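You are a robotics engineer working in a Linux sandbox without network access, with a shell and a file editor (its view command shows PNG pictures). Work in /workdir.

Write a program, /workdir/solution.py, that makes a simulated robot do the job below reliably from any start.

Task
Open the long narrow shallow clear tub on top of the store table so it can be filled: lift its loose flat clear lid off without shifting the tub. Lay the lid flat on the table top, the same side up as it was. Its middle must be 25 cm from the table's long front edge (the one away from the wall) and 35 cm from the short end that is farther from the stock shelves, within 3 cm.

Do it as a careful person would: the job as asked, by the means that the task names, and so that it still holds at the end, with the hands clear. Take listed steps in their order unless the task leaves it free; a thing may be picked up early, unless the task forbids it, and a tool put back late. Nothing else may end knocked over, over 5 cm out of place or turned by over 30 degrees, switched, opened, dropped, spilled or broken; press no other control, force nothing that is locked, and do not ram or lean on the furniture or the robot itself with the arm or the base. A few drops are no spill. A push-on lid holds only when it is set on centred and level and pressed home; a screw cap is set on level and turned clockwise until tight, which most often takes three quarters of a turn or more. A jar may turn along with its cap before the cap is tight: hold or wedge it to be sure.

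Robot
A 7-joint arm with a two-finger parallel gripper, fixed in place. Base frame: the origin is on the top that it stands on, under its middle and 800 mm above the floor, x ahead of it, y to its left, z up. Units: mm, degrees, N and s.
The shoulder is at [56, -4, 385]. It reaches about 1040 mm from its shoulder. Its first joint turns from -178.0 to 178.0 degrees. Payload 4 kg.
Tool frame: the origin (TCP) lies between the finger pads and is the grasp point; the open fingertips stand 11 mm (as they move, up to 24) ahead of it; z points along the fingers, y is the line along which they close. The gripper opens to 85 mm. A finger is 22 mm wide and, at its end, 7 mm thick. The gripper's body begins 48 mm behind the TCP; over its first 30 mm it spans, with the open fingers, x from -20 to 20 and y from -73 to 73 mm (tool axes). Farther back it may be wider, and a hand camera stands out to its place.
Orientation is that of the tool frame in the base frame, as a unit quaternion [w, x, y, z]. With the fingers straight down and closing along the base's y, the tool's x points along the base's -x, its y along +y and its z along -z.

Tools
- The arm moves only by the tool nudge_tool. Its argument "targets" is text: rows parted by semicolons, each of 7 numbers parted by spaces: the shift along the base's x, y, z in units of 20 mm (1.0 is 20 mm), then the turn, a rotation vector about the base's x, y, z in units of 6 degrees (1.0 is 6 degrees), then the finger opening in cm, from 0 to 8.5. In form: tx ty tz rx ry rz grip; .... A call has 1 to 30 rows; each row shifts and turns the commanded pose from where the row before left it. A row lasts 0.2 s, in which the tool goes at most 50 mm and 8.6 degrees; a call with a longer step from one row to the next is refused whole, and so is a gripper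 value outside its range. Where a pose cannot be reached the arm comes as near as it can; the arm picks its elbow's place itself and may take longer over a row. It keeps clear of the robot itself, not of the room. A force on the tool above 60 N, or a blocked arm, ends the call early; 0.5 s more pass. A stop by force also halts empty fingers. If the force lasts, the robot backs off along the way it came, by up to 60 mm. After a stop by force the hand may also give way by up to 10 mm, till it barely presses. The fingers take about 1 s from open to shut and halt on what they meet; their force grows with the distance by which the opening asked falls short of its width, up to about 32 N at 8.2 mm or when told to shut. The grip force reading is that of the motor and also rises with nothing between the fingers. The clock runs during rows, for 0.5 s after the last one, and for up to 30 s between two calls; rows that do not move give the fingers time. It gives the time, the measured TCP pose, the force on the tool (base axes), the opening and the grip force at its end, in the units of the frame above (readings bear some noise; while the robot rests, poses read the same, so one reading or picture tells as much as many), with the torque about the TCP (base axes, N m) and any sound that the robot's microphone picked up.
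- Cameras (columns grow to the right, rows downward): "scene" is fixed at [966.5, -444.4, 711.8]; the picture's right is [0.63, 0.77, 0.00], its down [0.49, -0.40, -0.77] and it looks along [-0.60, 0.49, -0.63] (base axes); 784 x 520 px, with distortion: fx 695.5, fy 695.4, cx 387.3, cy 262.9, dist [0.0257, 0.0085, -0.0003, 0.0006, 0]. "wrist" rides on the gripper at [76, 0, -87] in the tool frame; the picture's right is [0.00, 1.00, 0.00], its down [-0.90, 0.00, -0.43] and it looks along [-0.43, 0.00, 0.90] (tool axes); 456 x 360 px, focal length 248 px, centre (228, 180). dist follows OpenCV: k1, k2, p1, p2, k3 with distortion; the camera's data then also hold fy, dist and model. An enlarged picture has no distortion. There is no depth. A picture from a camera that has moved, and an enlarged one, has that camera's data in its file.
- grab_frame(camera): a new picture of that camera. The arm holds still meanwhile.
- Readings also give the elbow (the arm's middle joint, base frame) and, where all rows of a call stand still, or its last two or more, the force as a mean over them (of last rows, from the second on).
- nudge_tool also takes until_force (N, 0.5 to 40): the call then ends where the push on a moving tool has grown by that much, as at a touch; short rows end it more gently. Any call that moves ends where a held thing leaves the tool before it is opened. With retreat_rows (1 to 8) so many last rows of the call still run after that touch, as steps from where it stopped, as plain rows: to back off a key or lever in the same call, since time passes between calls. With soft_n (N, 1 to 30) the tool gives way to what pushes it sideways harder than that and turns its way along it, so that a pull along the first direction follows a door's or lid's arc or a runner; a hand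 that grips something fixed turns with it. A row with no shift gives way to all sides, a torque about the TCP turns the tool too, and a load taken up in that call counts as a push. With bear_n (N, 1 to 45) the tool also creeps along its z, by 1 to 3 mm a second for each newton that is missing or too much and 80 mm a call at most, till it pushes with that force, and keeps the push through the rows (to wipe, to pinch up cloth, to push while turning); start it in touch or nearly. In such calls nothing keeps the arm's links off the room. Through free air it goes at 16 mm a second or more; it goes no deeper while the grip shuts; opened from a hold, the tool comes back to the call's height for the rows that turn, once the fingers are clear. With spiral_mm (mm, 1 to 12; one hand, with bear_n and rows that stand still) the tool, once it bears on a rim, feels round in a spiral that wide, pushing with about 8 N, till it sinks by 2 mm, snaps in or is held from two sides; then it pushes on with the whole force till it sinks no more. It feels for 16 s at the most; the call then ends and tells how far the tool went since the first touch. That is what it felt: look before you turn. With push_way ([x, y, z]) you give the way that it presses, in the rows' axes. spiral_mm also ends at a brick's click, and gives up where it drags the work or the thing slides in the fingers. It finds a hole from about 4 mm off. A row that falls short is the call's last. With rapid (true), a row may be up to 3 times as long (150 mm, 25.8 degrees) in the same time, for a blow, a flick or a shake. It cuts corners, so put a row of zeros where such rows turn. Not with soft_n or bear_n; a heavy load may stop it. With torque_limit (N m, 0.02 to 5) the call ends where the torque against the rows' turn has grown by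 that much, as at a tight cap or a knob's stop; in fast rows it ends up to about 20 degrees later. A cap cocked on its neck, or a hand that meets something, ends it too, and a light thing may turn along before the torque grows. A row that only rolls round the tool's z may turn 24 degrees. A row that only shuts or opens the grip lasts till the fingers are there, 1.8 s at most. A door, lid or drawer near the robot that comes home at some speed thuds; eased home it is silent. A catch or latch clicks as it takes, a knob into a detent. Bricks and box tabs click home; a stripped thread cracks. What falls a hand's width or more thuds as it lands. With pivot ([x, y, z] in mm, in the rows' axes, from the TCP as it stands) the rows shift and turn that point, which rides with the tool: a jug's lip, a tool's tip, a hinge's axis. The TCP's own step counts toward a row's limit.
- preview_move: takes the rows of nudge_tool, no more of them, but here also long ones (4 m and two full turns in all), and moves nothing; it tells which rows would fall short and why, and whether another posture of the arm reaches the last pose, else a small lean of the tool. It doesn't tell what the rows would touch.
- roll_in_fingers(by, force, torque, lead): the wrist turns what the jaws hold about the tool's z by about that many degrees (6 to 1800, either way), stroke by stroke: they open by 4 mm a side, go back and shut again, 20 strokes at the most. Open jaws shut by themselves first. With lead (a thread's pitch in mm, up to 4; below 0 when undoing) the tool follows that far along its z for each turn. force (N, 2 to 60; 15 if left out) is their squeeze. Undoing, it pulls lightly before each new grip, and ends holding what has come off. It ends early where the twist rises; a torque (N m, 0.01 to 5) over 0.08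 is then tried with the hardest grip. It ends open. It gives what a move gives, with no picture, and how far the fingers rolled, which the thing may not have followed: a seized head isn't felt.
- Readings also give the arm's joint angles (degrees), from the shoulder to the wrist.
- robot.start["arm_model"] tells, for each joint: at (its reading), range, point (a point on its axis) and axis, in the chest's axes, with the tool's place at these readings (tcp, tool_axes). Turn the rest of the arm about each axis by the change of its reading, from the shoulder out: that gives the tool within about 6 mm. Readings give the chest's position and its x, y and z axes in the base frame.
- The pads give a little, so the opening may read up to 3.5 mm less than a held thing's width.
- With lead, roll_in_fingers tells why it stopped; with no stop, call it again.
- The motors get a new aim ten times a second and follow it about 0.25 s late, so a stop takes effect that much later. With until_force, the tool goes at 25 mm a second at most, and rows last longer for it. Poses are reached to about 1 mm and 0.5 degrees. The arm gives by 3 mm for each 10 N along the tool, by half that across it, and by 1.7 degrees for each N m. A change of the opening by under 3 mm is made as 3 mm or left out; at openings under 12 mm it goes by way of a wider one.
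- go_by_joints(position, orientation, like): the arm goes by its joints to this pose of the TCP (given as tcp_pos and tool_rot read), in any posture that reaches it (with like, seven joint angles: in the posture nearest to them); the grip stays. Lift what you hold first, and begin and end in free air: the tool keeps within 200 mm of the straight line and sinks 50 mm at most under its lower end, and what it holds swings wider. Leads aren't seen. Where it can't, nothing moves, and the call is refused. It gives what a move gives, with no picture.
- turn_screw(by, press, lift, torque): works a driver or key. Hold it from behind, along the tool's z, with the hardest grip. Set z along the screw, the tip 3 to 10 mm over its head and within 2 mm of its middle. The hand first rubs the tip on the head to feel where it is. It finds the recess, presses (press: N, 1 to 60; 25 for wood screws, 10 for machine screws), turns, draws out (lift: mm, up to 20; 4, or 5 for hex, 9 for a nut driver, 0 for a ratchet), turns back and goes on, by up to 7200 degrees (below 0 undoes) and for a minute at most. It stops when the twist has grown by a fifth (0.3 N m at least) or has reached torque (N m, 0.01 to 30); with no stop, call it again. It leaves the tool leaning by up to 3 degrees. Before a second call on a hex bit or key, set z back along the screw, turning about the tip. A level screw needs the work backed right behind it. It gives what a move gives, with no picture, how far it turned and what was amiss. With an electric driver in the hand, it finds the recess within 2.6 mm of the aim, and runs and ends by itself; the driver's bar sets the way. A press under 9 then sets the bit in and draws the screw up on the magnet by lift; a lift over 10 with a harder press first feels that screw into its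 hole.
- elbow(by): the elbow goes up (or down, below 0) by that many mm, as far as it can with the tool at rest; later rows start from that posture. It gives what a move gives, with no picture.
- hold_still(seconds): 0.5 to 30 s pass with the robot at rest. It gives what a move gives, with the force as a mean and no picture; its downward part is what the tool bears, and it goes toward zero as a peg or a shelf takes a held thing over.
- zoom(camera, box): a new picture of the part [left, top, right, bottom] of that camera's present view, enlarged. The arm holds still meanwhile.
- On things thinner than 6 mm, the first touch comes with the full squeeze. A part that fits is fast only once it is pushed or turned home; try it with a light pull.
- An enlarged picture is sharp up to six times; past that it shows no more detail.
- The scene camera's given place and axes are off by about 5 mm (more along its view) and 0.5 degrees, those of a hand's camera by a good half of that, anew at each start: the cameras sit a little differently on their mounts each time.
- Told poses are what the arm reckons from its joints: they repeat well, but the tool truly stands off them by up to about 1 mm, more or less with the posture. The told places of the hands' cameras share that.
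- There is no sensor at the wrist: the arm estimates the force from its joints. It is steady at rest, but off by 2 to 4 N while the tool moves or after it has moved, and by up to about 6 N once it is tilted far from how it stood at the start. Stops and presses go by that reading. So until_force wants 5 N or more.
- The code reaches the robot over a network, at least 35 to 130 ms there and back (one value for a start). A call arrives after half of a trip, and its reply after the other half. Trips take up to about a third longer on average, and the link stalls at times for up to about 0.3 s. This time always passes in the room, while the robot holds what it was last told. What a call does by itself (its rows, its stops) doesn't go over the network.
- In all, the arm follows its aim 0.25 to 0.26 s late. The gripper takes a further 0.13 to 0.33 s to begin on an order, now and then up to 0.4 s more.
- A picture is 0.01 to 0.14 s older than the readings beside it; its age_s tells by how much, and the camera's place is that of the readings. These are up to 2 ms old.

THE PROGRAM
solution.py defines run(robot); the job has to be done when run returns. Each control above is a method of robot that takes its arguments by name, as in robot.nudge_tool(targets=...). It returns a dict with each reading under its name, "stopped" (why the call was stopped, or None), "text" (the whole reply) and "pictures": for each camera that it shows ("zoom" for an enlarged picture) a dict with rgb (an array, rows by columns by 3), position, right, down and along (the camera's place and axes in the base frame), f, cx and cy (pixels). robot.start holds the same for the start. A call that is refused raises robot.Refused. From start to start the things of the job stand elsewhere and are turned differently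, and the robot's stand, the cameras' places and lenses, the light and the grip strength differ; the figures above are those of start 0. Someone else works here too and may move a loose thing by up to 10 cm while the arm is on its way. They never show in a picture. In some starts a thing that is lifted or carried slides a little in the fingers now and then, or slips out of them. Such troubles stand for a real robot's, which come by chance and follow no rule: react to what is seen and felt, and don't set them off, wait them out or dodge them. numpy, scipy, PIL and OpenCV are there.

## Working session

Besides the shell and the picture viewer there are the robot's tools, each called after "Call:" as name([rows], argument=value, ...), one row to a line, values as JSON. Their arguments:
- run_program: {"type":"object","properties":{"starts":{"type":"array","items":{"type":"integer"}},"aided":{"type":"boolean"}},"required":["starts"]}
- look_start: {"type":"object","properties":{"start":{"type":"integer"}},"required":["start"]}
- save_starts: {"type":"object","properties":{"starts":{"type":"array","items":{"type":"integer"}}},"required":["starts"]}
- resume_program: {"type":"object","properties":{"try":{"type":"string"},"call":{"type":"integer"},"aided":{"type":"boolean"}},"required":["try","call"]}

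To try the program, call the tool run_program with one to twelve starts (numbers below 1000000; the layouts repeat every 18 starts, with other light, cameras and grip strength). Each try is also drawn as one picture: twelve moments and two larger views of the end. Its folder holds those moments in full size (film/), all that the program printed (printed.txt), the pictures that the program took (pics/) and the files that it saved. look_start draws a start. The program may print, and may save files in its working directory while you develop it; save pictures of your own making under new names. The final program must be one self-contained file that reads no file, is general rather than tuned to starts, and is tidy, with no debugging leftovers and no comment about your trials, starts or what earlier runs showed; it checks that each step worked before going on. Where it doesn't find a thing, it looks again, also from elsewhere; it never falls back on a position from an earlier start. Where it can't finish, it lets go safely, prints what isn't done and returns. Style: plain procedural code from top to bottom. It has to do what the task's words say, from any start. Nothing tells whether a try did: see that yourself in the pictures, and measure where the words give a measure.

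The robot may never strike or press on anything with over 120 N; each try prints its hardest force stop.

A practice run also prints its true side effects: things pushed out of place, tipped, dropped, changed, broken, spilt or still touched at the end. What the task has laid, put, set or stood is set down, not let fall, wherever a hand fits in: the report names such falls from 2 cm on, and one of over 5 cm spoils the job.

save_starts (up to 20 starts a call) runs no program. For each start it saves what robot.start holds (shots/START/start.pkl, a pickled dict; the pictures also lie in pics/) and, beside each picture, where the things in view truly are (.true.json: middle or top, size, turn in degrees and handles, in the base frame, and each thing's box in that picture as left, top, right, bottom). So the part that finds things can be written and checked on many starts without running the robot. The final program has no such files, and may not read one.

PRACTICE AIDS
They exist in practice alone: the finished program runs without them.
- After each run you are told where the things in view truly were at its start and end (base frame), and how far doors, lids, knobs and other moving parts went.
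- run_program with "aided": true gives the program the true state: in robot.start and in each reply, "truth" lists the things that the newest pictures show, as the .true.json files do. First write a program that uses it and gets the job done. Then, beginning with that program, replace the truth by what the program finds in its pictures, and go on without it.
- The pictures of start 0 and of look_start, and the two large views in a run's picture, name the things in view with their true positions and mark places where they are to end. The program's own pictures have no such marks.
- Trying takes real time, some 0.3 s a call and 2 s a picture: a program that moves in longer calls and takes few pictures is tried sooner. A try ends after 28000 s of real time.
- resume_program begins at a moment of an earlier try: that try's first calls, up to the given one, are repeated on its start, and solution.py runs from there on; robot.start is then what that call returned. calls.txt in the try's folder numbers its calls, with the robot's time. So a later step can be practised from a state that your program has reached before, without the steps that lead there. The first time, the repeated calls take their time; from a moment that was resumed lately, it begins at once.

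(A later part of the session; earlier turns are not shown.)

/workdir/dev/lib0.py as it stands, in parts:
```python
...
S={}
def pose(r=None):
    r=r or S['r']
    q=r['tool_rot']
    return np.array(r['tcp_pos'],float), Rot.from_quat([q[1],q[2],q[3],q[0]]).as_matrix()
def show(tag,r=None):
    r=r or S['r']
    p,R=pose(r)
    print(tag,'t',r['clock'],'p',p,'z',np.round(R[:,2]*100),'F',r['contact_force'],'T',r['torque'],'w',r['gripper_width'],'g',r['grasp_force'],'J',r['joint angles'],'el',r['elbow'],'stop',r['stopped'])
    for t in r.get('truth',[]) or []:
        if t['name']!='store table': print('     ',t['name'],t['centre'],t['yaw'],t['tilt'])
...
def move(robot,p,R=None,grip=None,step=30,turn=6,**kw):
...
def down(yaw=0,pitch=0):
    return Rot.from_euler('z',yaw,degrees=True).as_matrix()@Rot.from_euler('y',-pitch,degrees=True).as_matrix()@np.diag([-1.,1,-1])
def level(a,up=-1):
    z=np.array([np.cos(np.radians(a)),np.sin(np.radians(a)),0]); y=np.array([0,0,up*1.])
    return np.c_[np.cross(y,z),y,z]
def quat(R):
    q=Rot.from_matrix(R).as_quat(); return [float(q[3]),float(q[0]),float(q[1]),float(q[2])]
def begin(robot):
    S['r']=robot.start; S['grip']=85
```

View /tmp/m.png

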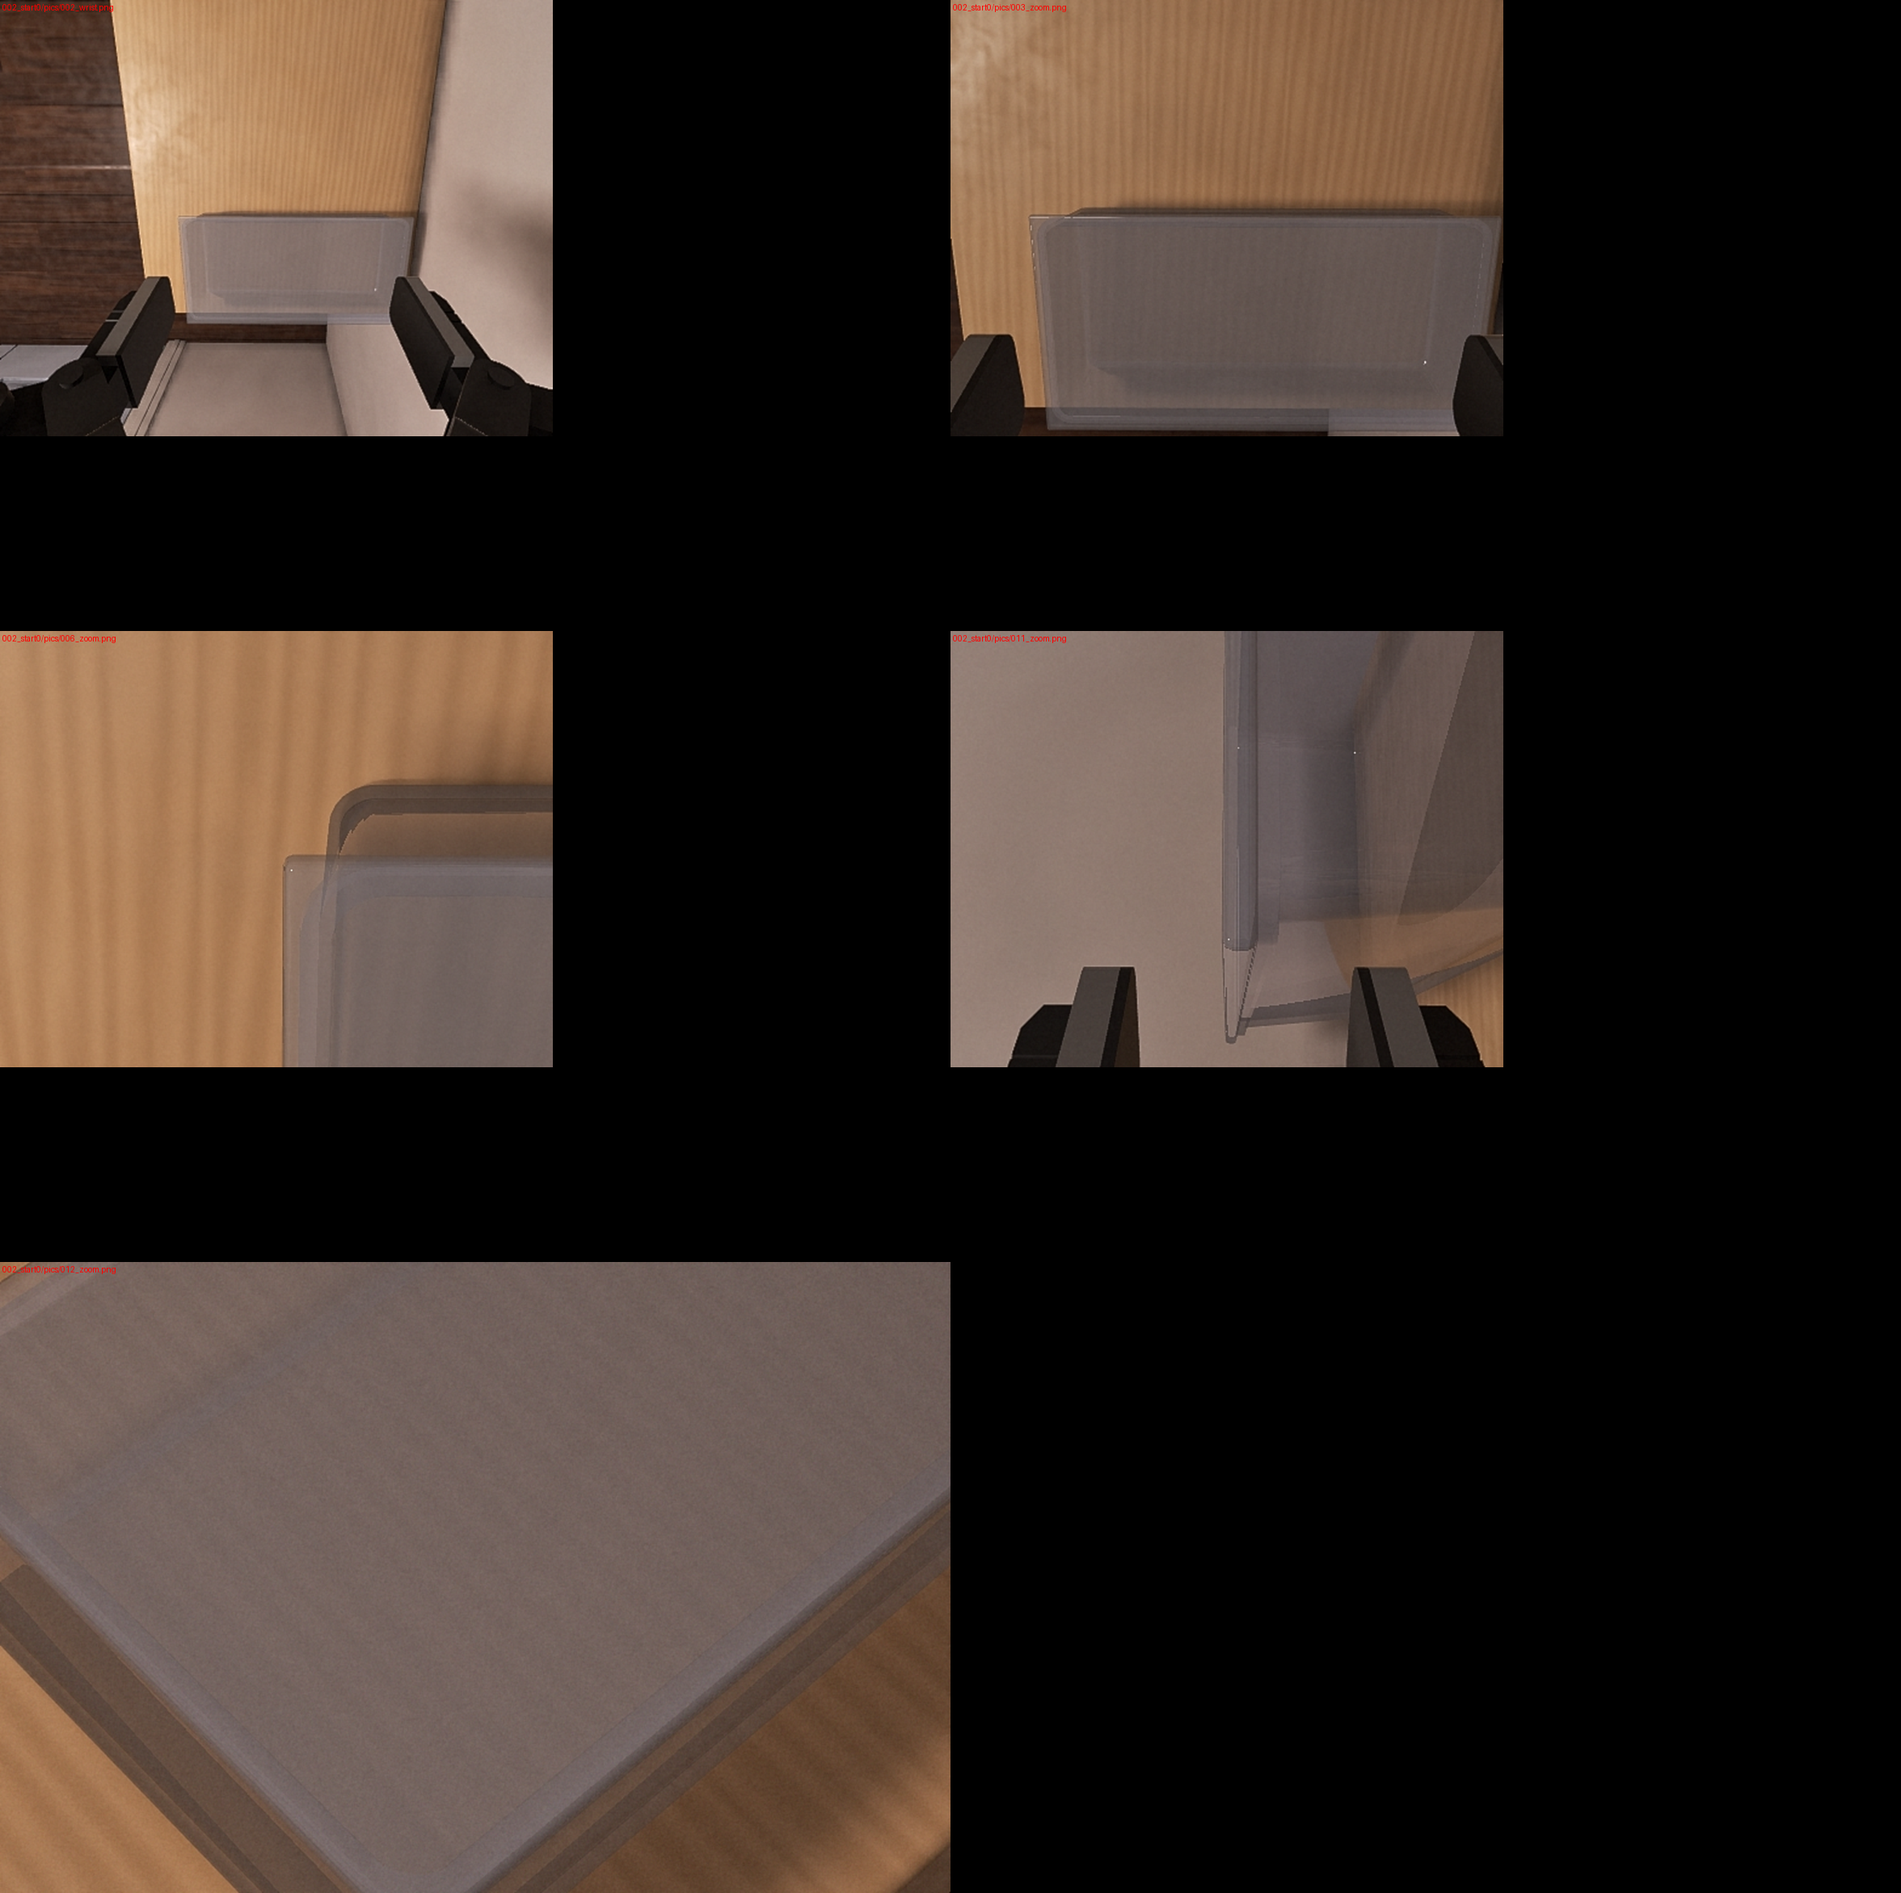

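```bash
cd /workdir/dev; cat > e2.py <<'E'
def look(robot,tag):
    r=robot.grab_frame(camera='scene')
    print(tag,[(t['name'],t['centre'],t['yaw'],t['tilt']) for t in r['truth'] if t['name']!='store table'])
def hold(robot,tag):
    S['r']=robot.hold_still(seconds=1); show(tag)
def run(robot):
    begin(robot)
    c=np.array(robot.start['truth'][0]['centre'])+[-92.5,-177.5,0]
    a=50; R=level(a); z=R[:,2]
    move(robot,[450,-200,250],grip=20)
    S['r']=robot.go_by_joints(position=list(c-z*70+[0,0,80]),orientation=quat(R),like=[-92.2, 100.7, -59.2, 78.5, -11.7, 64.4, 35.7]); show('c')
    move(robot,c-z*45,R); show('pre')
    move(robot,c-z*15,R,step=8); show('in'); hold(robot,'in')
    robot.zoom(camera='wrist',box=[168,170,288,290])
    move(robot,c-z*15,R,grip=0); show('shut'); hold(robot,'shut')
    robot.zoom(camera='wrist',box=[168,170,288,290])
    move(robot,c-z*15+[0,0,15],R,step=3); hold(robot,'up'); look(robot,'up')
    robot.zoom(camera='wrist',box=[114,90,342,270])
    move(robot,c-z*15+[0,0,1],R,step=3); hold(robot,'down')
    move(robot,c-z*15+[0,-40,1],R,step=4); hold(robot,'pulled'); look(robot,'pulled')
    c=c+[0,-40,0]
    move(robot,c-z*15,R,grip=20); hold(robot,'open')
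    move(robot,c+[12,14,0],R,step=6); hold(robot,'deep')
    move(robot,c+[12,14,0],R,grip=0); hold(robot,'shut')
    robot.zoom(camera='wrist',box=[114,90,342,270])
    move(robot,c+[12,14,25],R,step=5); hold(robot,'up'); look(robot,'up')
    robot.zoom(camera='wrist',box=[114,90,342,270])
    S['r']=robot.hold_still(seconds=10); show('10s'); look(robot,'10s')
E
cat lib0.py e2.py > ../solution.py
```

```text
(no output)
```

Call:
run_program(starts=[0], aided=true)

```text
start 0: the program ran to its end; ended at 55 s after 31 calls; force stops 0; side effects: tub a lid is still touched; picture: runs/003_start0/film.png
truly, at the start (base frame, mm): tub lid middle [650.0, 26.0, 78.0], turned 180.0 degrees; store table top [300.0, -52.0, 0.0], turned 0.0 degrees
truly, at the end (base frame, mm): tub lid middle [649.0, -13.0, 102.0], turned -180.0 degrees; store table top [300.0, -52.0, 0.0], turned 0.0 degrees; clear tub middle [650.0, 26.0, 38.0], turned 180.0 degrees
.8, 41.4] el [86.0, -401.9, 263.0] stop None
      tub lid [648.0, 27.0, 92.0] -180.0 0
      clear tub [650.0, 26.0, 38.0] 180.0 0
up [('tub lid', [648.0, 27.0, 92.0], -180.0, 0), ('clear tub', [650.0, 26.0, 38.0], 180.0, 0)]
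down t 26.5 p [ 547.7 -162.4   79.3] z [65. 76. -0.] F [-2.0, -0.1, -2.4] T [0.17, -0.61, -0.19] w 6.0 g 30.5 J [-85.1, 108.8, -57.7, 75.8, -12.5, 57.6, 42.6] el [85.9, -399.1, 254.0] stop None
      tub lid [650.0, 26.0, 79.0] 180.0 0
      clear tub [650.0, 26.0, 38.0] 180.0 0
pulled t 30.9 p [ 547.7 -204.3   79.5] z [64. 77.  0.] F [-1.1, -3.3, -1.1] T [-0.33, -0.24, 0.26] w 6.0 g 30.6 J [-83.9, 108.1, -57.5, 67.6, -13.0, 65.3, 40.3] el [93.9, -399.9, 259.0] stop None
      tub lid [649.0, -15.0, 79.0] -180.0 0
      clear tub [650.0, 26.0, 38.0] 180.0 0
pulled [('tub lid', [649.0, -15.0, 79.0], -180.0, 0), ('clear tub', [650.0, 26.0, 38.0], 180.0, 0)]
open t 34.1 p [ 547.7 -202.4   77.4] z [64. 77.  0.] F [-0.5, -3.7, 0.1] T [-0.24, -0.28, 0.4] w 20.0 g 0.1 J [-83.9, 108.3, -57.5, 67.6, -13.0, 65.2, 40.5] el [93.9, -400.1, 257.9] stop None
      tub lid [649.0, -13.0, 78.0] -180.0 0
      clear tub [650.0, 26.0, 38.0] 180.0 0
deep t 37.5 p [ 569.7 -177.7   78. ] z [64. 77.  0.] F [-2.1, -2.2, -0.4] T [-0.17, -0.38, -0.14] w 20.0 g 0.0 J [-81.5, 108.9, -58.5, 69.5, -13.8, 61.1, 41.5] el [110.8, -397.0, 254.0] stop None
      tub lid [649.0, -13.0, 78.0] -180.0 0
      clear tub [650.0, 26.0, 38.0] 180.0 0
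shut t 40.4 p [ 569.7 -177.7   77.9] z [64. 77.  0.] F [-2.5, -2.2, -1.6] T [-0.07, -0.45, -0.18] w 6.0 g 30.1 J [-81.5, 108.8, -58.4, 69.5, -13.9, 61.1, 41.1] el [110.8, -397.0, 254.0] stop None
      tub lid [649.0, -14.0, 78.0] -180.0 0
      clear tub [650.0, 26.0, 38.0] 180.0 0
up t 43.9 p [ 570.  -177.6  103.2] z [64. 77. -0.] F [-1.9, -1.8, -1.7] T [-0.14, -0.29, -0.23] w 6.0 g 30.8 J [-82.3, 106.1, -58.9, 73.0, -14.8, 59.3, 40.0] el [105.9, -403.1, 273.1] stop None
      tub lid [649.0, -13.0, 102.0] -180.0 0
      clear tub [650.0, 26.0, 38.0] 180.0 0
up [('tub lid', [649.0, -13.0, 102.0], -180.0, 0), ('clear tub', [650.0, 26.0, 38.0], 180.0, 0)]
10s t 54.8 p [ 569.9 -177.5  103.2] z [64. 77. -0.] F [-2.0, -1.9, -1.8] T [-0.14, -0.3, -0.22] w 6.0 g 30.6 J [-82.3, 106.1, -58.9, 73.0, -14.8, 59.3, 40.0] el [105.9, -403.1, 273.1] stop None
      tub lid [649.0, -13.0, 102.0] -180.0 0
      clear tub [650.0, 26.0, 38.0] 180.0 0
10s [('tub lid', [649.0, -13.0, 102.0], -180.0, 0), ('clear tub', [650.0, 26.0, 38.0], 180.0, 0)]
```

```bash
cd /workdir/runs; cat $(ls -d */ | tail -1)printed.txt | sed 's/ J \[.*stop/ stop/'
```

```text
c t 12.2 p [ 512.6 -204.9  158. ] z [64. 77. -0.] F [-1.2, 0.7, -2.3] T [0.16, -0.4, -0.18] w 20.0 g 0.0 stop None
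      tub lid [650.0, 26.0, 78.0] 180.0 0
      clear tub [650.0, 26.0, 38.0] 180.0 0
pre t 13.4 p [ 528.3 -186.3   78.1] z [64. 77.  0.] F [-0.8, -2.0, -1.9] T [0.03, -0.49, 0.2] w 20.0 g 0.0 stop None
      tub lid [650.0, 26.0, 78.0] 180.0 0
      clear tub [650.0, 26.0, 38.0] 180.0 0
in t 14.8 p [ 548.2 -162.4   77.4] z [64. 76.  0.] F [-1.4, -2.1, -0.5] T [-0.13, -0.24, -0.09] w 20.0 g 0.0 stop None
      tub lid [650.0, 26.0, 78.0] 180.0 0
      clear tub [650.0, 26.0, 38.0] 180.0 0
in t 16.4 p [ 548.1 -163.1   77.6] z [64. 76.  0.] F [-1.5, -2.0, -0.5] T [-0.12, -0.24, -0.1] w 20.0 g 0.1 stop None
      tub lid [650.0, 26.0, 78.0] 180.0 0
      clear tub [650.0, 26.0, 38.0] 180.0 0
shut t 17.9 p [ 548.2 -163.1   78.5] z [65. 76.  0.] F [-1.1, -2.6, -0.6] T [-0.16, -0.32, -0.06] w 6.0 g 30.8 stop None
      tub lid [650.0, 26.0, 78.0] 180.0 0
      clear tub [650.0, 26.0, 38.0] 180.0 0
shut t 19.5 p [ 548.2 -163.1   78.5] z [65. 76. -0.] F [-1.2, -2.6, -0.5] T [-0.17, -0.3, -0.04] w 6.0 g 30.9 stop None
      tub lid [650.0, 26.0, 78.0] 180.0 0
      clear tub [650.0, 26.0, 38.0] 180.0 0
up t 23.0 p [ 547.3 -162.9   92.5] z [64. 77.  0.] F [-2.1, -0.9, -2.9] T [-0.03, -0.71, -0.27] w 6.0 g 30.2 stop None
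      tub lid [648.0, 27.0, 92.0] -180.0 0
      clear tub [650.0, 26.0, 38.0] 180.0 0
up [('tub lid', [648.0, 27.0, 92.0], -180.0, 0), ('clear tub', [650.0, 26.0, 38.0], 180.0, 0)]
down t 26.5 p [ 547.7 -162.4   79.3] z [65. 76. -0.] F [-2.0, -0.1, -2.4] T [0.17, -0.61, -0.19] w 6.0 g 30.5 stop None
      tub lid [650.0, 26.0, 79.0] 180.0 0
      clear tub [650.0, 26.0, 38.0] 180.0 0
pulled t 30.9 p [ 547.7 -204.3   79.5] z [64. 77.  0.] F [-1.1, -3.3, -1.1] T [-0.33, -0.24, 0.26] w 6.0 g 30.6 stop None
      tub lid [649.0, -15.0, 79.0] -180.0 0
      clear tub [650.0, 26.0, 38.0] 180.0 0
pulled [('tub lid', [649.0, -15.0, 79.0], -180.0, 0), ('clear tub', [650.0, 26.0, 38.0], 180.0, 0)]
open t 34.1 p [ 547.7 -202.4   77.4] z [64. 77.  0.] F [-0.5, -3.7, 0.1] T [-0.24, -0.28, 0.4] w 20.0 g 0.1 stop None
      tub lid [649.0, -13.0, 78.0] -180.0 0
      clear tub [650.0, 26.0, 38.0] 180.0 0
deep t 37.5 p [ 569.7 -177.7   78. ] z [64. 77.  0.] F [-2.1, -2.2, -0.4] T [-0.17, -0.38, -0.14] w 20.0 g 0.0 stop None
      tub lid [649.0, -13.0, 78.0] -180.0 0
      clear tub [650.0, 26.0, 38.0] 180.0 0
shut t 40.4 p [ 569.7 -177.7   77.9] z [64. 77.  0.] F [-2.5, -2.2, -1.6] T [-0.07, -0.45, -0.18] w 6.0 g 30.1 stop None
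      tub lid [649.0, -14.0, 78.0] -180.0 0
      clear tub [650.0, 26.0, 38.0] 180.0 0
up t 43.9 p [ 570.  -177.6  103.2] z [64. 77. -0.] F [-1.9, -1.8, -1.7] T [-0.14, -0.29, -0.23] w 6.0 g 30.8 stop None
      tub lid [649.0, -13.0, 102.0] -180.0 0
      clear tub [650.0, 26.0, 38.0] 180.0 0
up [('tub lid', [649.0, -13.0, 102.0], -180.0, 0), ('clear tub', [650.0, 26.0, 38.0], 180.0, 0)]
10s t 54.8 p [ 569.9 -177.5  103.2] z [64. 77. -0.] F [-2.0, -1.9, -1.8] T [-0.14, -0.3, -0.22] w 6.0 g 30.6 stop None
      tub lid [649.0, -13.0, 102.0] -180.0 0
      clear tub [650.0, 26.0, 38.0] 180.0 0
10s [('tub lid', [649.0, -13.0, 102.0], -180.0, 0), ('clear tub', [650.0, 26.0, 38.0], 180.0, 0)]
```

```bash
cd /workdir/dev; cat > kin.py <<'E'
from lib0 import *
from scipy.optimize import least_squares
s=pickle.load(open('../shots/0/start.pkl','rb')); M=s['arm_model']; CH=np.array(s['chest position'])
def fk(q):
    R=np.eye(3); t=np.zeros(3); pts=[]
    for a,p,ax,q0 in zip(q,M['point'],M['axis'],M['at']):
        p=np.array(p); pts.append(R@p+t+CH)
        r=Rot.from_rotvec(np.radians(a-q0)*np.array(ax)).as_matrix()
        t=t+R@(p-r@p); R=R@r
    return R@np.array(M['tcp'])+t+CH, R@np.array(M['tool_axes']).T, np.array(pts)
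def ik(p,R,q0,w=0.01,ref=None):
    lo,hi=np.array(M['range']).T
    ref=np.array(q0 if ref is None else ref,float)
    def f(q):
        a,B,_=fk(q); return np.r_[a-p,300*Rot.from_matrix(B@R.T).as_rotvec(),w*(q-ref)]
    r=least_squares(f,np.clip(q0,lo+1,hi-1),bounds=(lo,hi)); return r.x,np.linalg.norm(r.fun[:6])
if __name__=='__main__':
    print(fk([-85.1, 108.8, -57.7, 75.8, -12.5, 57.6, 42.6])[:2])
    for nm,p,a in [('pick0',[548,-163,78],50),('pick5',[548,-297,78],50),('pick5deep',[570,-312,78],50),('pick15',[610,-90,78],50),('pick10',[590,-190,78],50),('pick13',[548,-18,78],50),('pick7',[500,-98,78],50),('far',[650,-320,78],40),('place',[340,-285,3],50),('place',[340,-185,3],50),('place',[290,-235,3],50),('place',[290,-285,3],50)]:
        for q0 in ([-85,108,-57,75,-12,57,42],[-60,85,-10,70,-60,85,70]):
            q,e=ik(np.array(p),level(a),q0); print(nm,q,round(e,1),fk(q)[2][3],fk(q)[2][5])
    for nm,p,R in [('push',[420,-320,13],down(90)),('push',[420,-80,13],down(90)),('push',[370,-130,13],down(90)),('look',[600,-100,400],down(90,-10)),('look',[600,0,400],down(90,-25)),('look',[600,0,400],down(-90,-25)),('look',[650,0,300],down(90,-25)),('look',[650,0,300],down(-90,-25)),('look',[450,-200,400],down(90))]:
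        q,e=ik(np.array(p),R,[0,30,0,90,0,60,-90 if R[1,0]<0 else 90]); print(nm,p,q,round(e,1),fk(q)[2][3],fk(q)[2][5])
E
python3 kin.py; cd ..; python3 - <<'E'
import pickle,numpy as np
for i in range(18):
    s=pickle.load(open(f'shots/{i}/start.pkl','rb')); p=s['pictures']['wrist']
    from scipy.spatial.transform import Rotation as Rot
    q=s['tool_rot'];R=Rot.from_quat([*q[1:],q[0]]).as_matrix()
    print(i,np.round(R.T@(p['position']-s['tcp_pos']),1),np.round(R.T@p['along'],3),np.round(R.T@p['right'],3))
E
```

```text
(array([ 547.5, -162.6,   79.6]), array([[ 0.8,  0. ,  0.6],
       [-0.6, -0. ,  0.8],
       [ 0. , -1. , -0. ]]))
pick0 [-84.9 109.1 -57.7  75.1 -12.5  58.2  42.3] 0.0 [  87.5 -398.5  252.4] [ 349.1 -400.1   77.8]
pick0 [-62.   91.4 -12.6  76.1 -65.3  83.4  73.6] 0.0 [ 252.5 -374.   376. ] [ 349.  -400.1   77.8]
pick5 [-78.9 109.  -58.8  43.6 -13.3  84.1  35.2] 0.0 [ 128.9 -393.7  253. ] [ 349.1 -534.1   77.8]
pick5 [-65.4  98.4 -10.3  44.7 -62.4  98.3  52.8] 0.0 [ 228.3 -380.9  324.5] [ 349.1 -534.1   77.8]
pick5deep [-73.8 110.2 -60.   33.7 -14.4  89.   33.2] 0.0 [ 162.4 -383.4  244.8] [ 371.1 -549.1   77.8]
pick5deep [-63.7 101.7 -11.3  34.7 -63.6 100.1  46.5] 0.0 [ 237.5 -372.1  300.9] [ 371.1 -549.1   77.8]
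pick15 [-76.5 112.1 -61.7  78.  -14.6  47.   43.9] 0.0 [ 142.8 -383.3  232.1] [ 411.1 -327.1   77.8]
pick15 [-54.1  92.  -17.4  79.  -72.2  75.8  76.5] 0.0 [ 301.9 -344.1  372.3] [ 411.  -327.1   77.8]
pick10 [-78.5 109.2 -59.9  64.  -13.9  63.7  39.5] 0.0 [ 131.3 -392.8  251.8] [ 391.1 -427.1   77.8]
pick10 [-59.4  93.5 -13.6  65.  -66.2  85.5  65.2] 0.0 [ 269.  -364.4  360.8] [ 391.  -427.1   77.8]
pick13 [-84.3 116.1 -58.7  95.8 -11.4  33.8  48.9] 0.0 [  89.5 -379.2  204.8] [ 349.1 -255.1   77.8]
pick13 [-55.3  91.9 -17.1  96.7 -76.1  71.3  94. ] 0.0 [ 294.8 -349.   373.1] [ 349.  -255.    77.9]
pick7 [-91.8 110.6 -54.5  91.2 -10.5  47.3  46.9] 0.0 [  39.4 -395.2  241.6] [ 301.1 -335.1   77.8]
pick7 [-63.7  90.4 -12.3  92.1 -66.2  77.7  87.3] 0.0 [ 241.3 -379.7  383.4] [ 301.  -335.    77.9]
far [-70.2 111.  -63.7  35.3 -18.4  75.3  33.3] 0.0 [ 185.1 -374.6  239.5] [ 412.9 -519.    77.8]
far [-60.4 101.5 -15.4  36.3 -69.9  88.1  46.1] 0.0 [ 259.2 -361.3  302.4] [ 412.9 -518.9   77.8]
place [-101.6  112.4  -47.1   54.5   -4.5   90.2   47.2] 0.0 [ -25.9 -381.3  229.1] [ 141.1 -522.1    2.8]
place [-81.5 102.4  -0.4  55.7 -50.4 104.1  73. ] 0.0 [ 115.5 -407.2  294.5] [ 141.  -522.1    2.8]
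place [-107.5  111.4  -42.4   77.    -3.3   72.5   52. ] 0.0 [ -65.1 -372.8  235.1] [ 141.1 -422.1    2.8]
place [-80.   99.3  -1.   78.1 -49.9  91.   87.4] 0.0 [ 127.  -409.8  316.8] [ 141.  -422.     2.9]
place [-110.2  110.2  -41.8   68.2   -2.    83.9   51.5] 0.0 [ -83.6 -369.3  243.3] [  91.1 -472.1    2.8]
place [-85.1 100.    2.   69.3 -45.9  98.9  83.7] 0.0 [  89.9 -413.3  311.8] [  91.  -472.     2.9]
place [-106.7  111.4  -44.5   56.    -2.7   92.9   49.1] 0.0 [ -60.2 -374.7  235.8] [  91.1 -522.1    2.8]
place [-85.7 102.    2.   57.2 -47.  105.9  76.4] 0.0 [  85.5 -410.7  296.9] [  91.  -522.1    2.9]
push [420, -320, 13] [-45.4  57.9  -5.7  98.5  11.8  24.1 -58.3] 0.0 [ 306.1 -257.5  608.9] [ 420.  -320.2  322.5]
push [420, -80, 13] [-13.3  53.5  -0.7 120.9   6.    5.6 -83.1] 0.0 [387.9 -82.9 635.3] [420.  -80.2 322.5]
push [370, -130, 13] [-23.   53.2   0.  126.9  11.6  -0.1 -78.6] 0.0 [ 368.2 -136.4  636.9] [ 370.  -130.2  322.5]
look [600, -100, 400] [ -2.5  32.9   5.   63.1   7.3  82.9 -84.2] 0.0 [288.8 -15.1 737.8] [600.  -46.5 704.8]
look [600, 0, 400] [  18.4   35.5    9.7   63.3   19.    86.5 -102.2] 0.0 [294.5  72.3 726.8] [600.1 130.6 680.6]
look [600, 0, 400] [-18.2  36.   -9.   62.7 -19.3  86.6 102.7] 0.0 [292.7 -82.2 725.8] [ 600.1 -130.9  680.5]
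look [650, 0, 300] [  17.8   46.4   11.9   61.5   16.5   77.4 -103.5] 0.0 [352.8  88.4 674.1] [650.1 130.6 580.6]
look [650, 0, 300] [-17.5  47.  -10.8  60.9 -17.1  77.6 104.2] 0.0 [351.2 -97.5 672.6] [ 650.1 -130.9  580.5]
look [450, -200, 400] [-22.7  18.3   6.4  85.5  -2.1  76.3 -60.7] 0.0 [180.5 -56.2 784.2] [ 450.  -200.2  709.5]
0 [ 76.6  -0.3 -87. ] [-0.432  0.001  0.902] [-0.001  1.    -0.002]
1 [ 76.5  -0.3 -87.1] [-0.431 -0.     0.903] [-0.001  1.    -0.   ]
2 [ 76.6  -0.3 -87. ] [-0.43  -0.001  0.903] [0.    1.    0.001]
3 [ 76.4  -0.6 -87.1] [-0.432  0.001  0.902] [ 0.001  1.    -0.   ]
4 [ 76.   -0.3 -86.9] [-0.43   0.     0.903] [-0.  1. -0.]
5 [ 76.   -0.3 -87. ] [-0.431 -0.001  0.902] [0.    1.    0.001]
6 [ 76.2   0.7 -87.2] [-0.431 -0.001  0.902] [-0.     1.     0.002]
7 [ 76.8   0.  -87.3] [-0.43  -0.003  0.903] [-0.001  1.     0.003]
8 [ 75.9   0.3 -87.2] [-0.433  0.001  0.902] [0.001 1.    0.   ]
9 [ 76.3  -0.7 -87. ] [-0.429  0.001  0.903] [ 0.001  1.    -0.   ]
10 [ 75.7   0.3 -86.8] [-0.431 -0.     0.903] [0.001 1.    0.001]
11 [ 76.4  -0.3 -87. ] [-0.431 -0.     0.902] [0.001 1.    0.   ]
12 [ 76.1  -0.1 -87.2] [-0.431 -0.001  0.902] [-0.001  1.     0.   ]
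13 [ 75.6  -0.  -87.1] [-0.429 -0.002  0.903] [-0.002  1.     0.001]
14 [ 76.9  -0.2 -86.5] [-0.43  -0.002  0.903] [-0.002  1.     0.001]
15 [ 75.8   0.8 -87.1] [-0.43  -0.001  0.903] [0.001 1.    0.002]
16 [ 76.1   0.6 -87.3] [-0.431  0.     0.902] [-0.     1.    -0.001]
17 [ 76.4  -0.4 -86.7] [-0.43  -0.002  0.903] [0.    1.    0.002]
```

```bash
cd /workdir/dev; cat > lib1.py <<'E'
LAST={}
def tr(r,tag=''):
    for t in r.get('truth',[]) or []:
        LAST[t['name']]=t
    l=LAST.get('tub lid'); b=LAST.get('clear tub')
    s=''
    if 'tcp_pos' in r: s='t %.1f p %s F %s w %.1f g %.1f stop %s'%(r['clock'],r['tcp_pos'],r['contact_force'],r['gripper_width'],r['grasp_force'],r['stopped'])
    print('%-8s'%tag,'lid',l and (l['centre'],l['yaw'],l['tilt']),'tub',b and (b['centre'][:2],b['yaw']),s, r.get('sound',''))
    extra=[k for k in r if k not in ('stopped','text','clock','tcp_pos','tool_rot','contact_force','torque','gripper_width','grasp_force','joint angles','elbow',"joints allow a turn about the tool's z of",'chest position','chest axes','truth','pictures','arm_model','taken')]
    if extra: print('   EXTRA',{k:r[k] for k in extra})
DATA=[]
def shot(robot,tag,camera='wrist',box=None):
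    r=robot.zoom(camera=camera,box=box) if box else robot.grab_frame(camera=camera)
    tr(r,tag)
    p=list(r['pictures'].values())[0]
    DATA.append(dict(tag=tag,pic=p,truth=dict(LAST),pose=pose(),w=S['r']['gripper_width']))
    pickle.dump(DATA,open('data.pkl','wb'))
def mv(robot,tag,*a,**k):
    tr(move(robot,*a,**k),tag)
def campose(c,R):
    return np.asarray(c,float)-R@np.array([76.2,0,-87])
E
cat > e3.py <<'E'
def run(robot):
    begin(robot); tr(robot.start,'start')
    p,R=pose()
    mv(robot,'up',[p[0],min(p[1],150),max(p[2],250)])
    mv(robot,'mid',[480,-150,380])
    S['r']=robot.go_by_joints(position=[560,-100,420],orientation=quat(down(90,-15)),like=[-5,30,0,65,0,85,-85]); tr(S['r'],'v1'); print(S['r']['joint angles'])
    shot(robot,'v1'); shot(robot,'s1','scene')
    c=np.array(LAST['tub lid']['centre']); T=np.array(LAST['store table']['top']); front=T[1]-198; far=T[0]+470
    R=down(90,-15); mv(robot,'v2',campose(c+[0,-60,340],R),R); shot(robot,'v2'); shot(robot,'v2z',box=[76,60,380,300])
    R2=down(180,-15); mv(robot,'turn',pose()[0],R2,turn=8)
    R=down(-90,-15); mv(robot,'v3',campose(c+[0,40,340],R),R,turn=8); shot(robot,'v3'); shot(robot,'v3z',box=[76,60,380,300]);print(S['r']['joint angles'])
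    a=50; R=level(a); z=R[:,2]
    c=np.array(LAST['tub lid']['centre'])+[-92.5,-177.5,0]
    S['r']=robot.go_by_joints(position=list(c-z*70+[0,0,150]),orientation=quat(R),like=[-62,88,-12,75,-65,85,70]); tr(S['r'],'level'); print(S['r']['joint angles'])
    for k in range(4):
        c=np.array(LAST['tub lid']['centre'])+[-92.5,-177.5,0]
        mv(robot,'pre1',c-z*90+[0,0,60],R,grip=20); shot(robot,'pre1')
        mv(robot,'pre2',c-z*50+[0,0,25],R); shot(robot,'pre2')
        mv(robot,'pre3',c-z*45,R); shot(robot,'pre3')
        if np.linalg.norm(np.array(LAST['tub lid']['centre'])+[-92.5,-177.5,0]-c)<2: break
    shot(robot,'s2','scene'); print(S['r']['joint angles'])
    mv(robot,'in',c-z*13,R,step=8)
    mv(robot,'shut',c-z*13,R,grip=0)
    mv(robot,'lift',c-z*13+[0,0,2],R)
    mv(robot,'pull',c-z*13+[0,-35,2],R,step=6)
    mv(robot,'down',c-z*13+[0,-35,0],R)
    mv(robot,'open',pose()[0],R,grip=20)
    c=c+[0,-35,0]
    mv(robot,'deep',c+[12,12,0],R,step=8)
    mv(robot,'shut',c+[12,12,0],R,grip=0)
    mv(robot,'lift',c+[12,12,15],R,step=6); shot(robot,'held')
    g=np.array([far-350-92.5+12,front-50+12,3.5])
    mv(robot,'carry',[g[0],pose()[0][1],93],R,step=15)
    mv(robot,'carry2',[g[0],g[1],93],R,step=15)
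    mv(robot,'lower',[g[0],g[1],25],R,step=12); shot(robot,'low'); shot(robot,'s3','scene'); print(S['r']['joint angles'])
    mv(robot,'set',g,R,step=5)
    mv(robot,'open',g,R,grip=25)
    mv(robot,'back',g-z*70,R,step=10)
    mv(robot,'rise',g-z*70+[0,0,220],R,grip=85)
    gx=far-350
    R=down(90,-15)
    S['r']=robot.go_by_joints(position=list(campose([gx,front+70,400],R)),orientation=quat(R),like=[-20,30,0,90,0,70,-70]); tr(S['r'],'v4'); print(S['r']['joint angles'])
    shot(robot,'v4')
    c=np.array(LAST['tub lid']['centre']); R=down(90)
    mv(robot,'above',[c[0],c[1]-177.5-30,60],R)
    mv(robot,'down',[c[0],c[1]-177.5-30,13],R,step=10)
    mv(robot,'push',[c[0],front+250-177.5-11,13],R,step=8)
    mv(robot,'back',pose()[0]+[0,-10,5],R,step=8)
    mv(robot,'up',pose()[0]+[0,0,100],R)
    R=down(90,-15); mv(robot,'v5',campose([gx,front+190,400],R),R); shot(robot,'v5'); shot(robot,'s5','scene')
    print('goal',gx,front+250)
E
cat lib0.py lib1.py e3.py > ../solution.py
```

```text
(no output)
```

Call:
run_program(starts=[0], aided=true)

```text
start 0: the program ran to its end; ended at 75 s after 49 calls; force stops 0; side effects: none; picture: runs/004_start0/film.png
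truly, at the start (base frame, mm): tub lid middle [650.0, 26.0, 78.0], turned 180.0 degrees; store table top [300.0, -52.0, 0.0], turned 0.0 degrees
truly, at the end (base frame, mm): tub lid middle [421.0, -1.0, 3.0], turned -180.0 degrees; store table top [300.0, -52.0, 0.0], turned 0.0 degrees; clear tub middle [650.0, 26.0, 38.0], turned 180.0 degrees
180.0) t 41.1 p [339.9, -175.1, 92.7] F [-1.2, -1.1, -2.0] w 6.0 g 30.3 stop None 
carry2   lid ([420.0, -121.0, 92.0], -180.0, 0) tub ([650.0, 26.0], 180.0) t 43.3 p [339.6, -287.5, 92.4] F [-1.6, -1.6, -3.4] w 6.0 g 30.5 stop None 
lower    lid ([421.0, -122.0, 24.0], 180.0, 0) tub ([650.0, 26.0], 180.0) t 45.1 p [338.8, -287.8, 25.2] F [0.1, -0.6, -3.2] w 6.0 g 31.0 stop None 
low      lid ([421.0, -123.0, 24.0], 180.0, 0) tub ([650.0, 26.0], 180.0)  
s3       lid ([421.0, -123.0, 25.0], 180.0, 0) tub ([650.0, 26.0], 180.0)  
[-87.8, 100.1, -12.3, 59.3, -39.7, 97.9, 67.8]
set      lid ([420.0, -122.0, 4.0], -180.0, 0) tub ([650.0, 26.0], 180.0) t 47.0 p [339.8, -287.9, 3.7] F [-0.2, -1.3, -3.1] w 6.0 g 31.3 stop None 
open     lid ([420.0, -121.0, 3.0], -180.0, 0) tub ([650.0, 26.0], 180.0) t 48.3 p [339.3, -288.2, 3.6] F [0.1, -0.4, -2.6] w 24.8 g 0.0 stop None 
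back     lid ([420.0, -121.0, 3.0], -180.0, 0) tub ([650.0, 26.0], 180.0) t 50.3 p [293.8, -341.6, 4.1] F [-1.4, -1.0, -1.3] w 24.8 g 0.0 stop None 
rise     lid ([420.0, -121.0, 3.0], -180.0, 0) tub ([650.0, 26.0], 180.0) t 52.5 p [295.3, -341.7, 223.4] F [-2.2, -2.0, -3.8] w 85.2 g 0.1 stop None 
v4       lid ([420.0, -121.0, 3.0], -180.0, 0) tub ([650.0, 26.0], 180.0) t 60.9 p [419.6, -129.1, 296.6] F [-1.1, -1.9, -0.4] w 85.2 g 0.1 stop None 
[-2.7, 15.7, 6.7, 112.5, 16.7, 50.5, -91.3]
v4       lid ([420.0, -121.0, 3.0], -180.0, 0) tub ([650.0, 26.0], 180.0)  
above    lid ([420.0, -121.0, 3.0], -180.0, 0) tub ([650.0, 26.0], 180.0) t 64.0 p [419.9, -328.3, 59.8] F [-2.1, 0.6, -2.7] w 85.2 g 0.0 stop None 
down     lid ([420.0, -121.0, 3.0], -180.0, 0) tub ([650.0, 26.0], 180.0) t 65.6 p [419.7, -327.9, 12.6] F [-2.2, 0.2, -0.6] w 85.2 g 0.1 stop None 
push     lid ([421.0, -1.0, 3.0], -180.0, 0) tub ([650.0, 26.0], 180.0) t 69.8 p [420.0, -189.4, 12.4] F [-0.5, -1.7, 0.1] w 85.2 g 0.1 stop None 
back     lid ([421.0, -1.0, 3.0], -180.0, 0) tub ([650.0, 26.0], 180.0) t 70.8 p [420.3, -200.0, 17.4] F [-2.5, 0.3, -2.2] w 85.2 g 0.1 stop None 
up       lid ([421.0, -1.0, 3.0], -180.0, 0) tub ([650.0, 26.0], 180.0) t 72.2 p [419.6, -198.9, 118.5] F [-1.4, 0.4, -2.3] w 85.2 g 0.0 stop None 
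v5       lid ([421.0, -1.0, 3.0], -180.0, 0) tub ([650.0, 26.0], 180.0) t 74.8 p [420.4, -9.4, 296.3] F [-1.5, -2.1, -2.7] w 85.2 g 0.1 stop None 
v5       lid ([421.0, -1.0, 3.0], -180.0, 0) tub ([650.0, 26.0], 180.0)  
s5       lid ([421.0, -1.0, 3.0], -180.0, 0) tub ([650.0, 26.0], 180.0)  
goal 420.0 0.0
```

View /workdir/runs/004_start0/film.png

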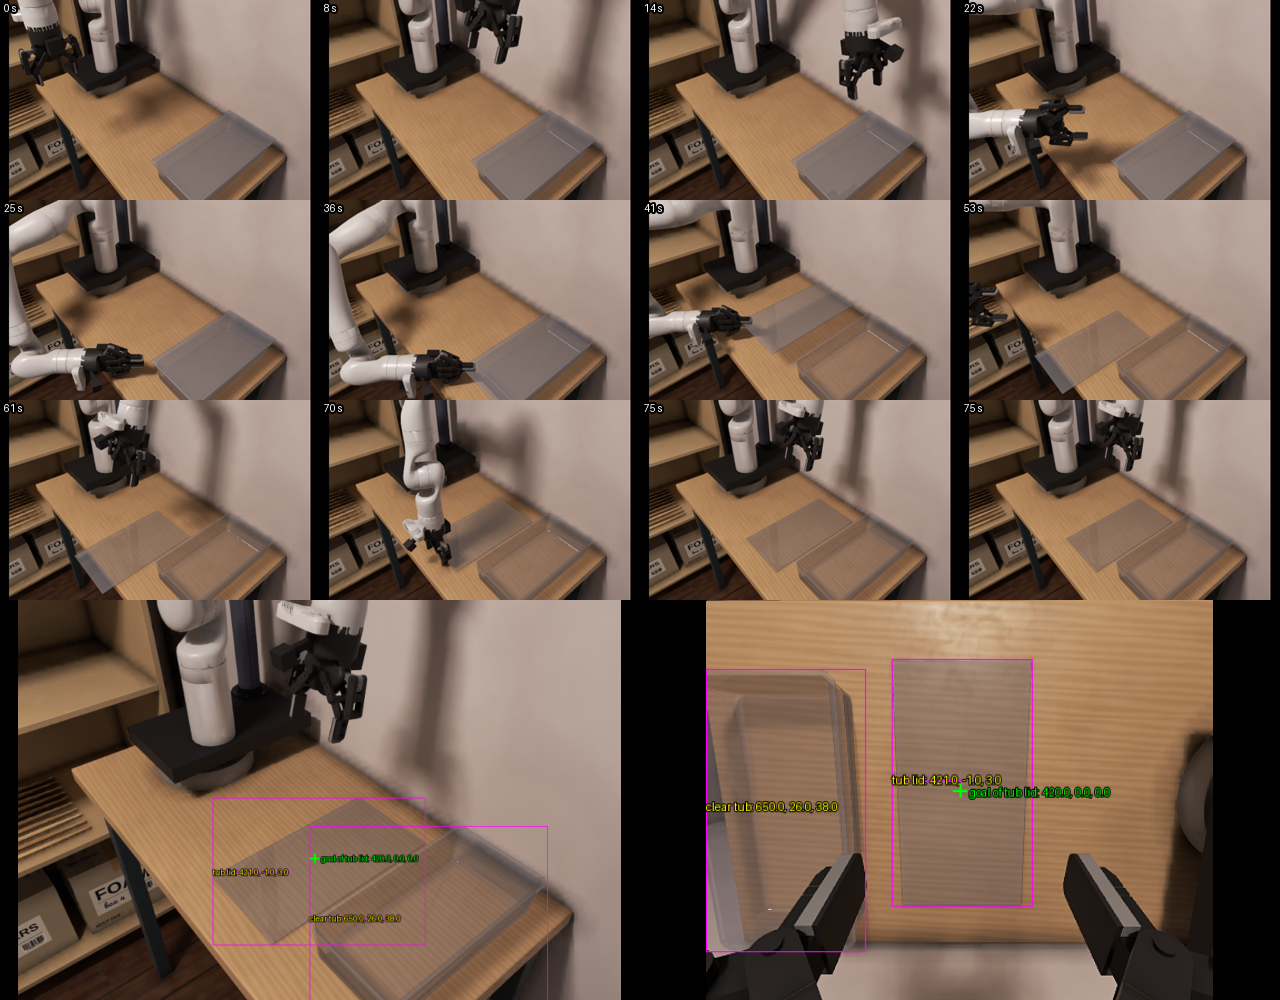

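```bash
cd /workdir; ls runs/004_start0 runs/004_start0/pics | head -50 | tr '\n' ' '; cat > dev/dm.py <<'E'
import sys,pickle,glob,cv2,numpy as np
# dm.py out cols scale tags(comma) dirs...
out,cols,sc,tags=sys.argv[1],int(sys.argv[2]),float(sys.argv[3]),sys.argv[4].split(',')
ims=[]
for d in sys.argv[5:]:
    for e in pickle.load(open(d+'/data.pkl','rb')):
        if e['tag'] in tags:
            im=cv2.resize(e['pic']['rgb'],(int(456*sc),int(360*sc)),interpolation=cv2.INTER_AREA)[:,:,::-1].copy()
            cv2.putText(im,d.rstrip('/').split('_')[-1]+' '+e['tag'],(3,12),0,0.4,(0,0,255)); ims.append(im)
while len(ims)%cols: ims.append(ims[0]*0)
cv2.imwrite(out,np.vstack([np.hstack(ims[i:i+cols]) for i in range(0,len(ims),cols)]))
E
python3 dev/dm.py /tmp/m.png 3 1 v1,v2,v2z,v3,pre1,pre2,pre3,held,low,v4,v5 runs/004_start0
```

```text
runs/004_start0: calls.txt data.pkl film film.png pics printed.txt solution.py  runs/004_start0/pics: 000_scene.json 000_scene.png 000_wrist.json 000_wrist.png 005_wrist.json 005_wrist.png 006_scene.json 006_scene.png 008_wrist.json 008_wrist.png 009_zoom.json 009_zoom.png 013_wrist.json 013_wrist.png 014_zoom.json 014_zoom.png 018_wrist.json 018_wrist.png 020_wrist.json 020_wrist.png 022_wrist.json 022_wrist.png 023_scene.json 023_scene.png 035_wrist.json 035_wrist.png 040_wrist.json 040_wrist.png 041_scene.json 041_scene.png 049_wrist.json 049_wrist.png 057_wrist.json 057_wrist.png 059_scene.json 059_scene.png 
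```

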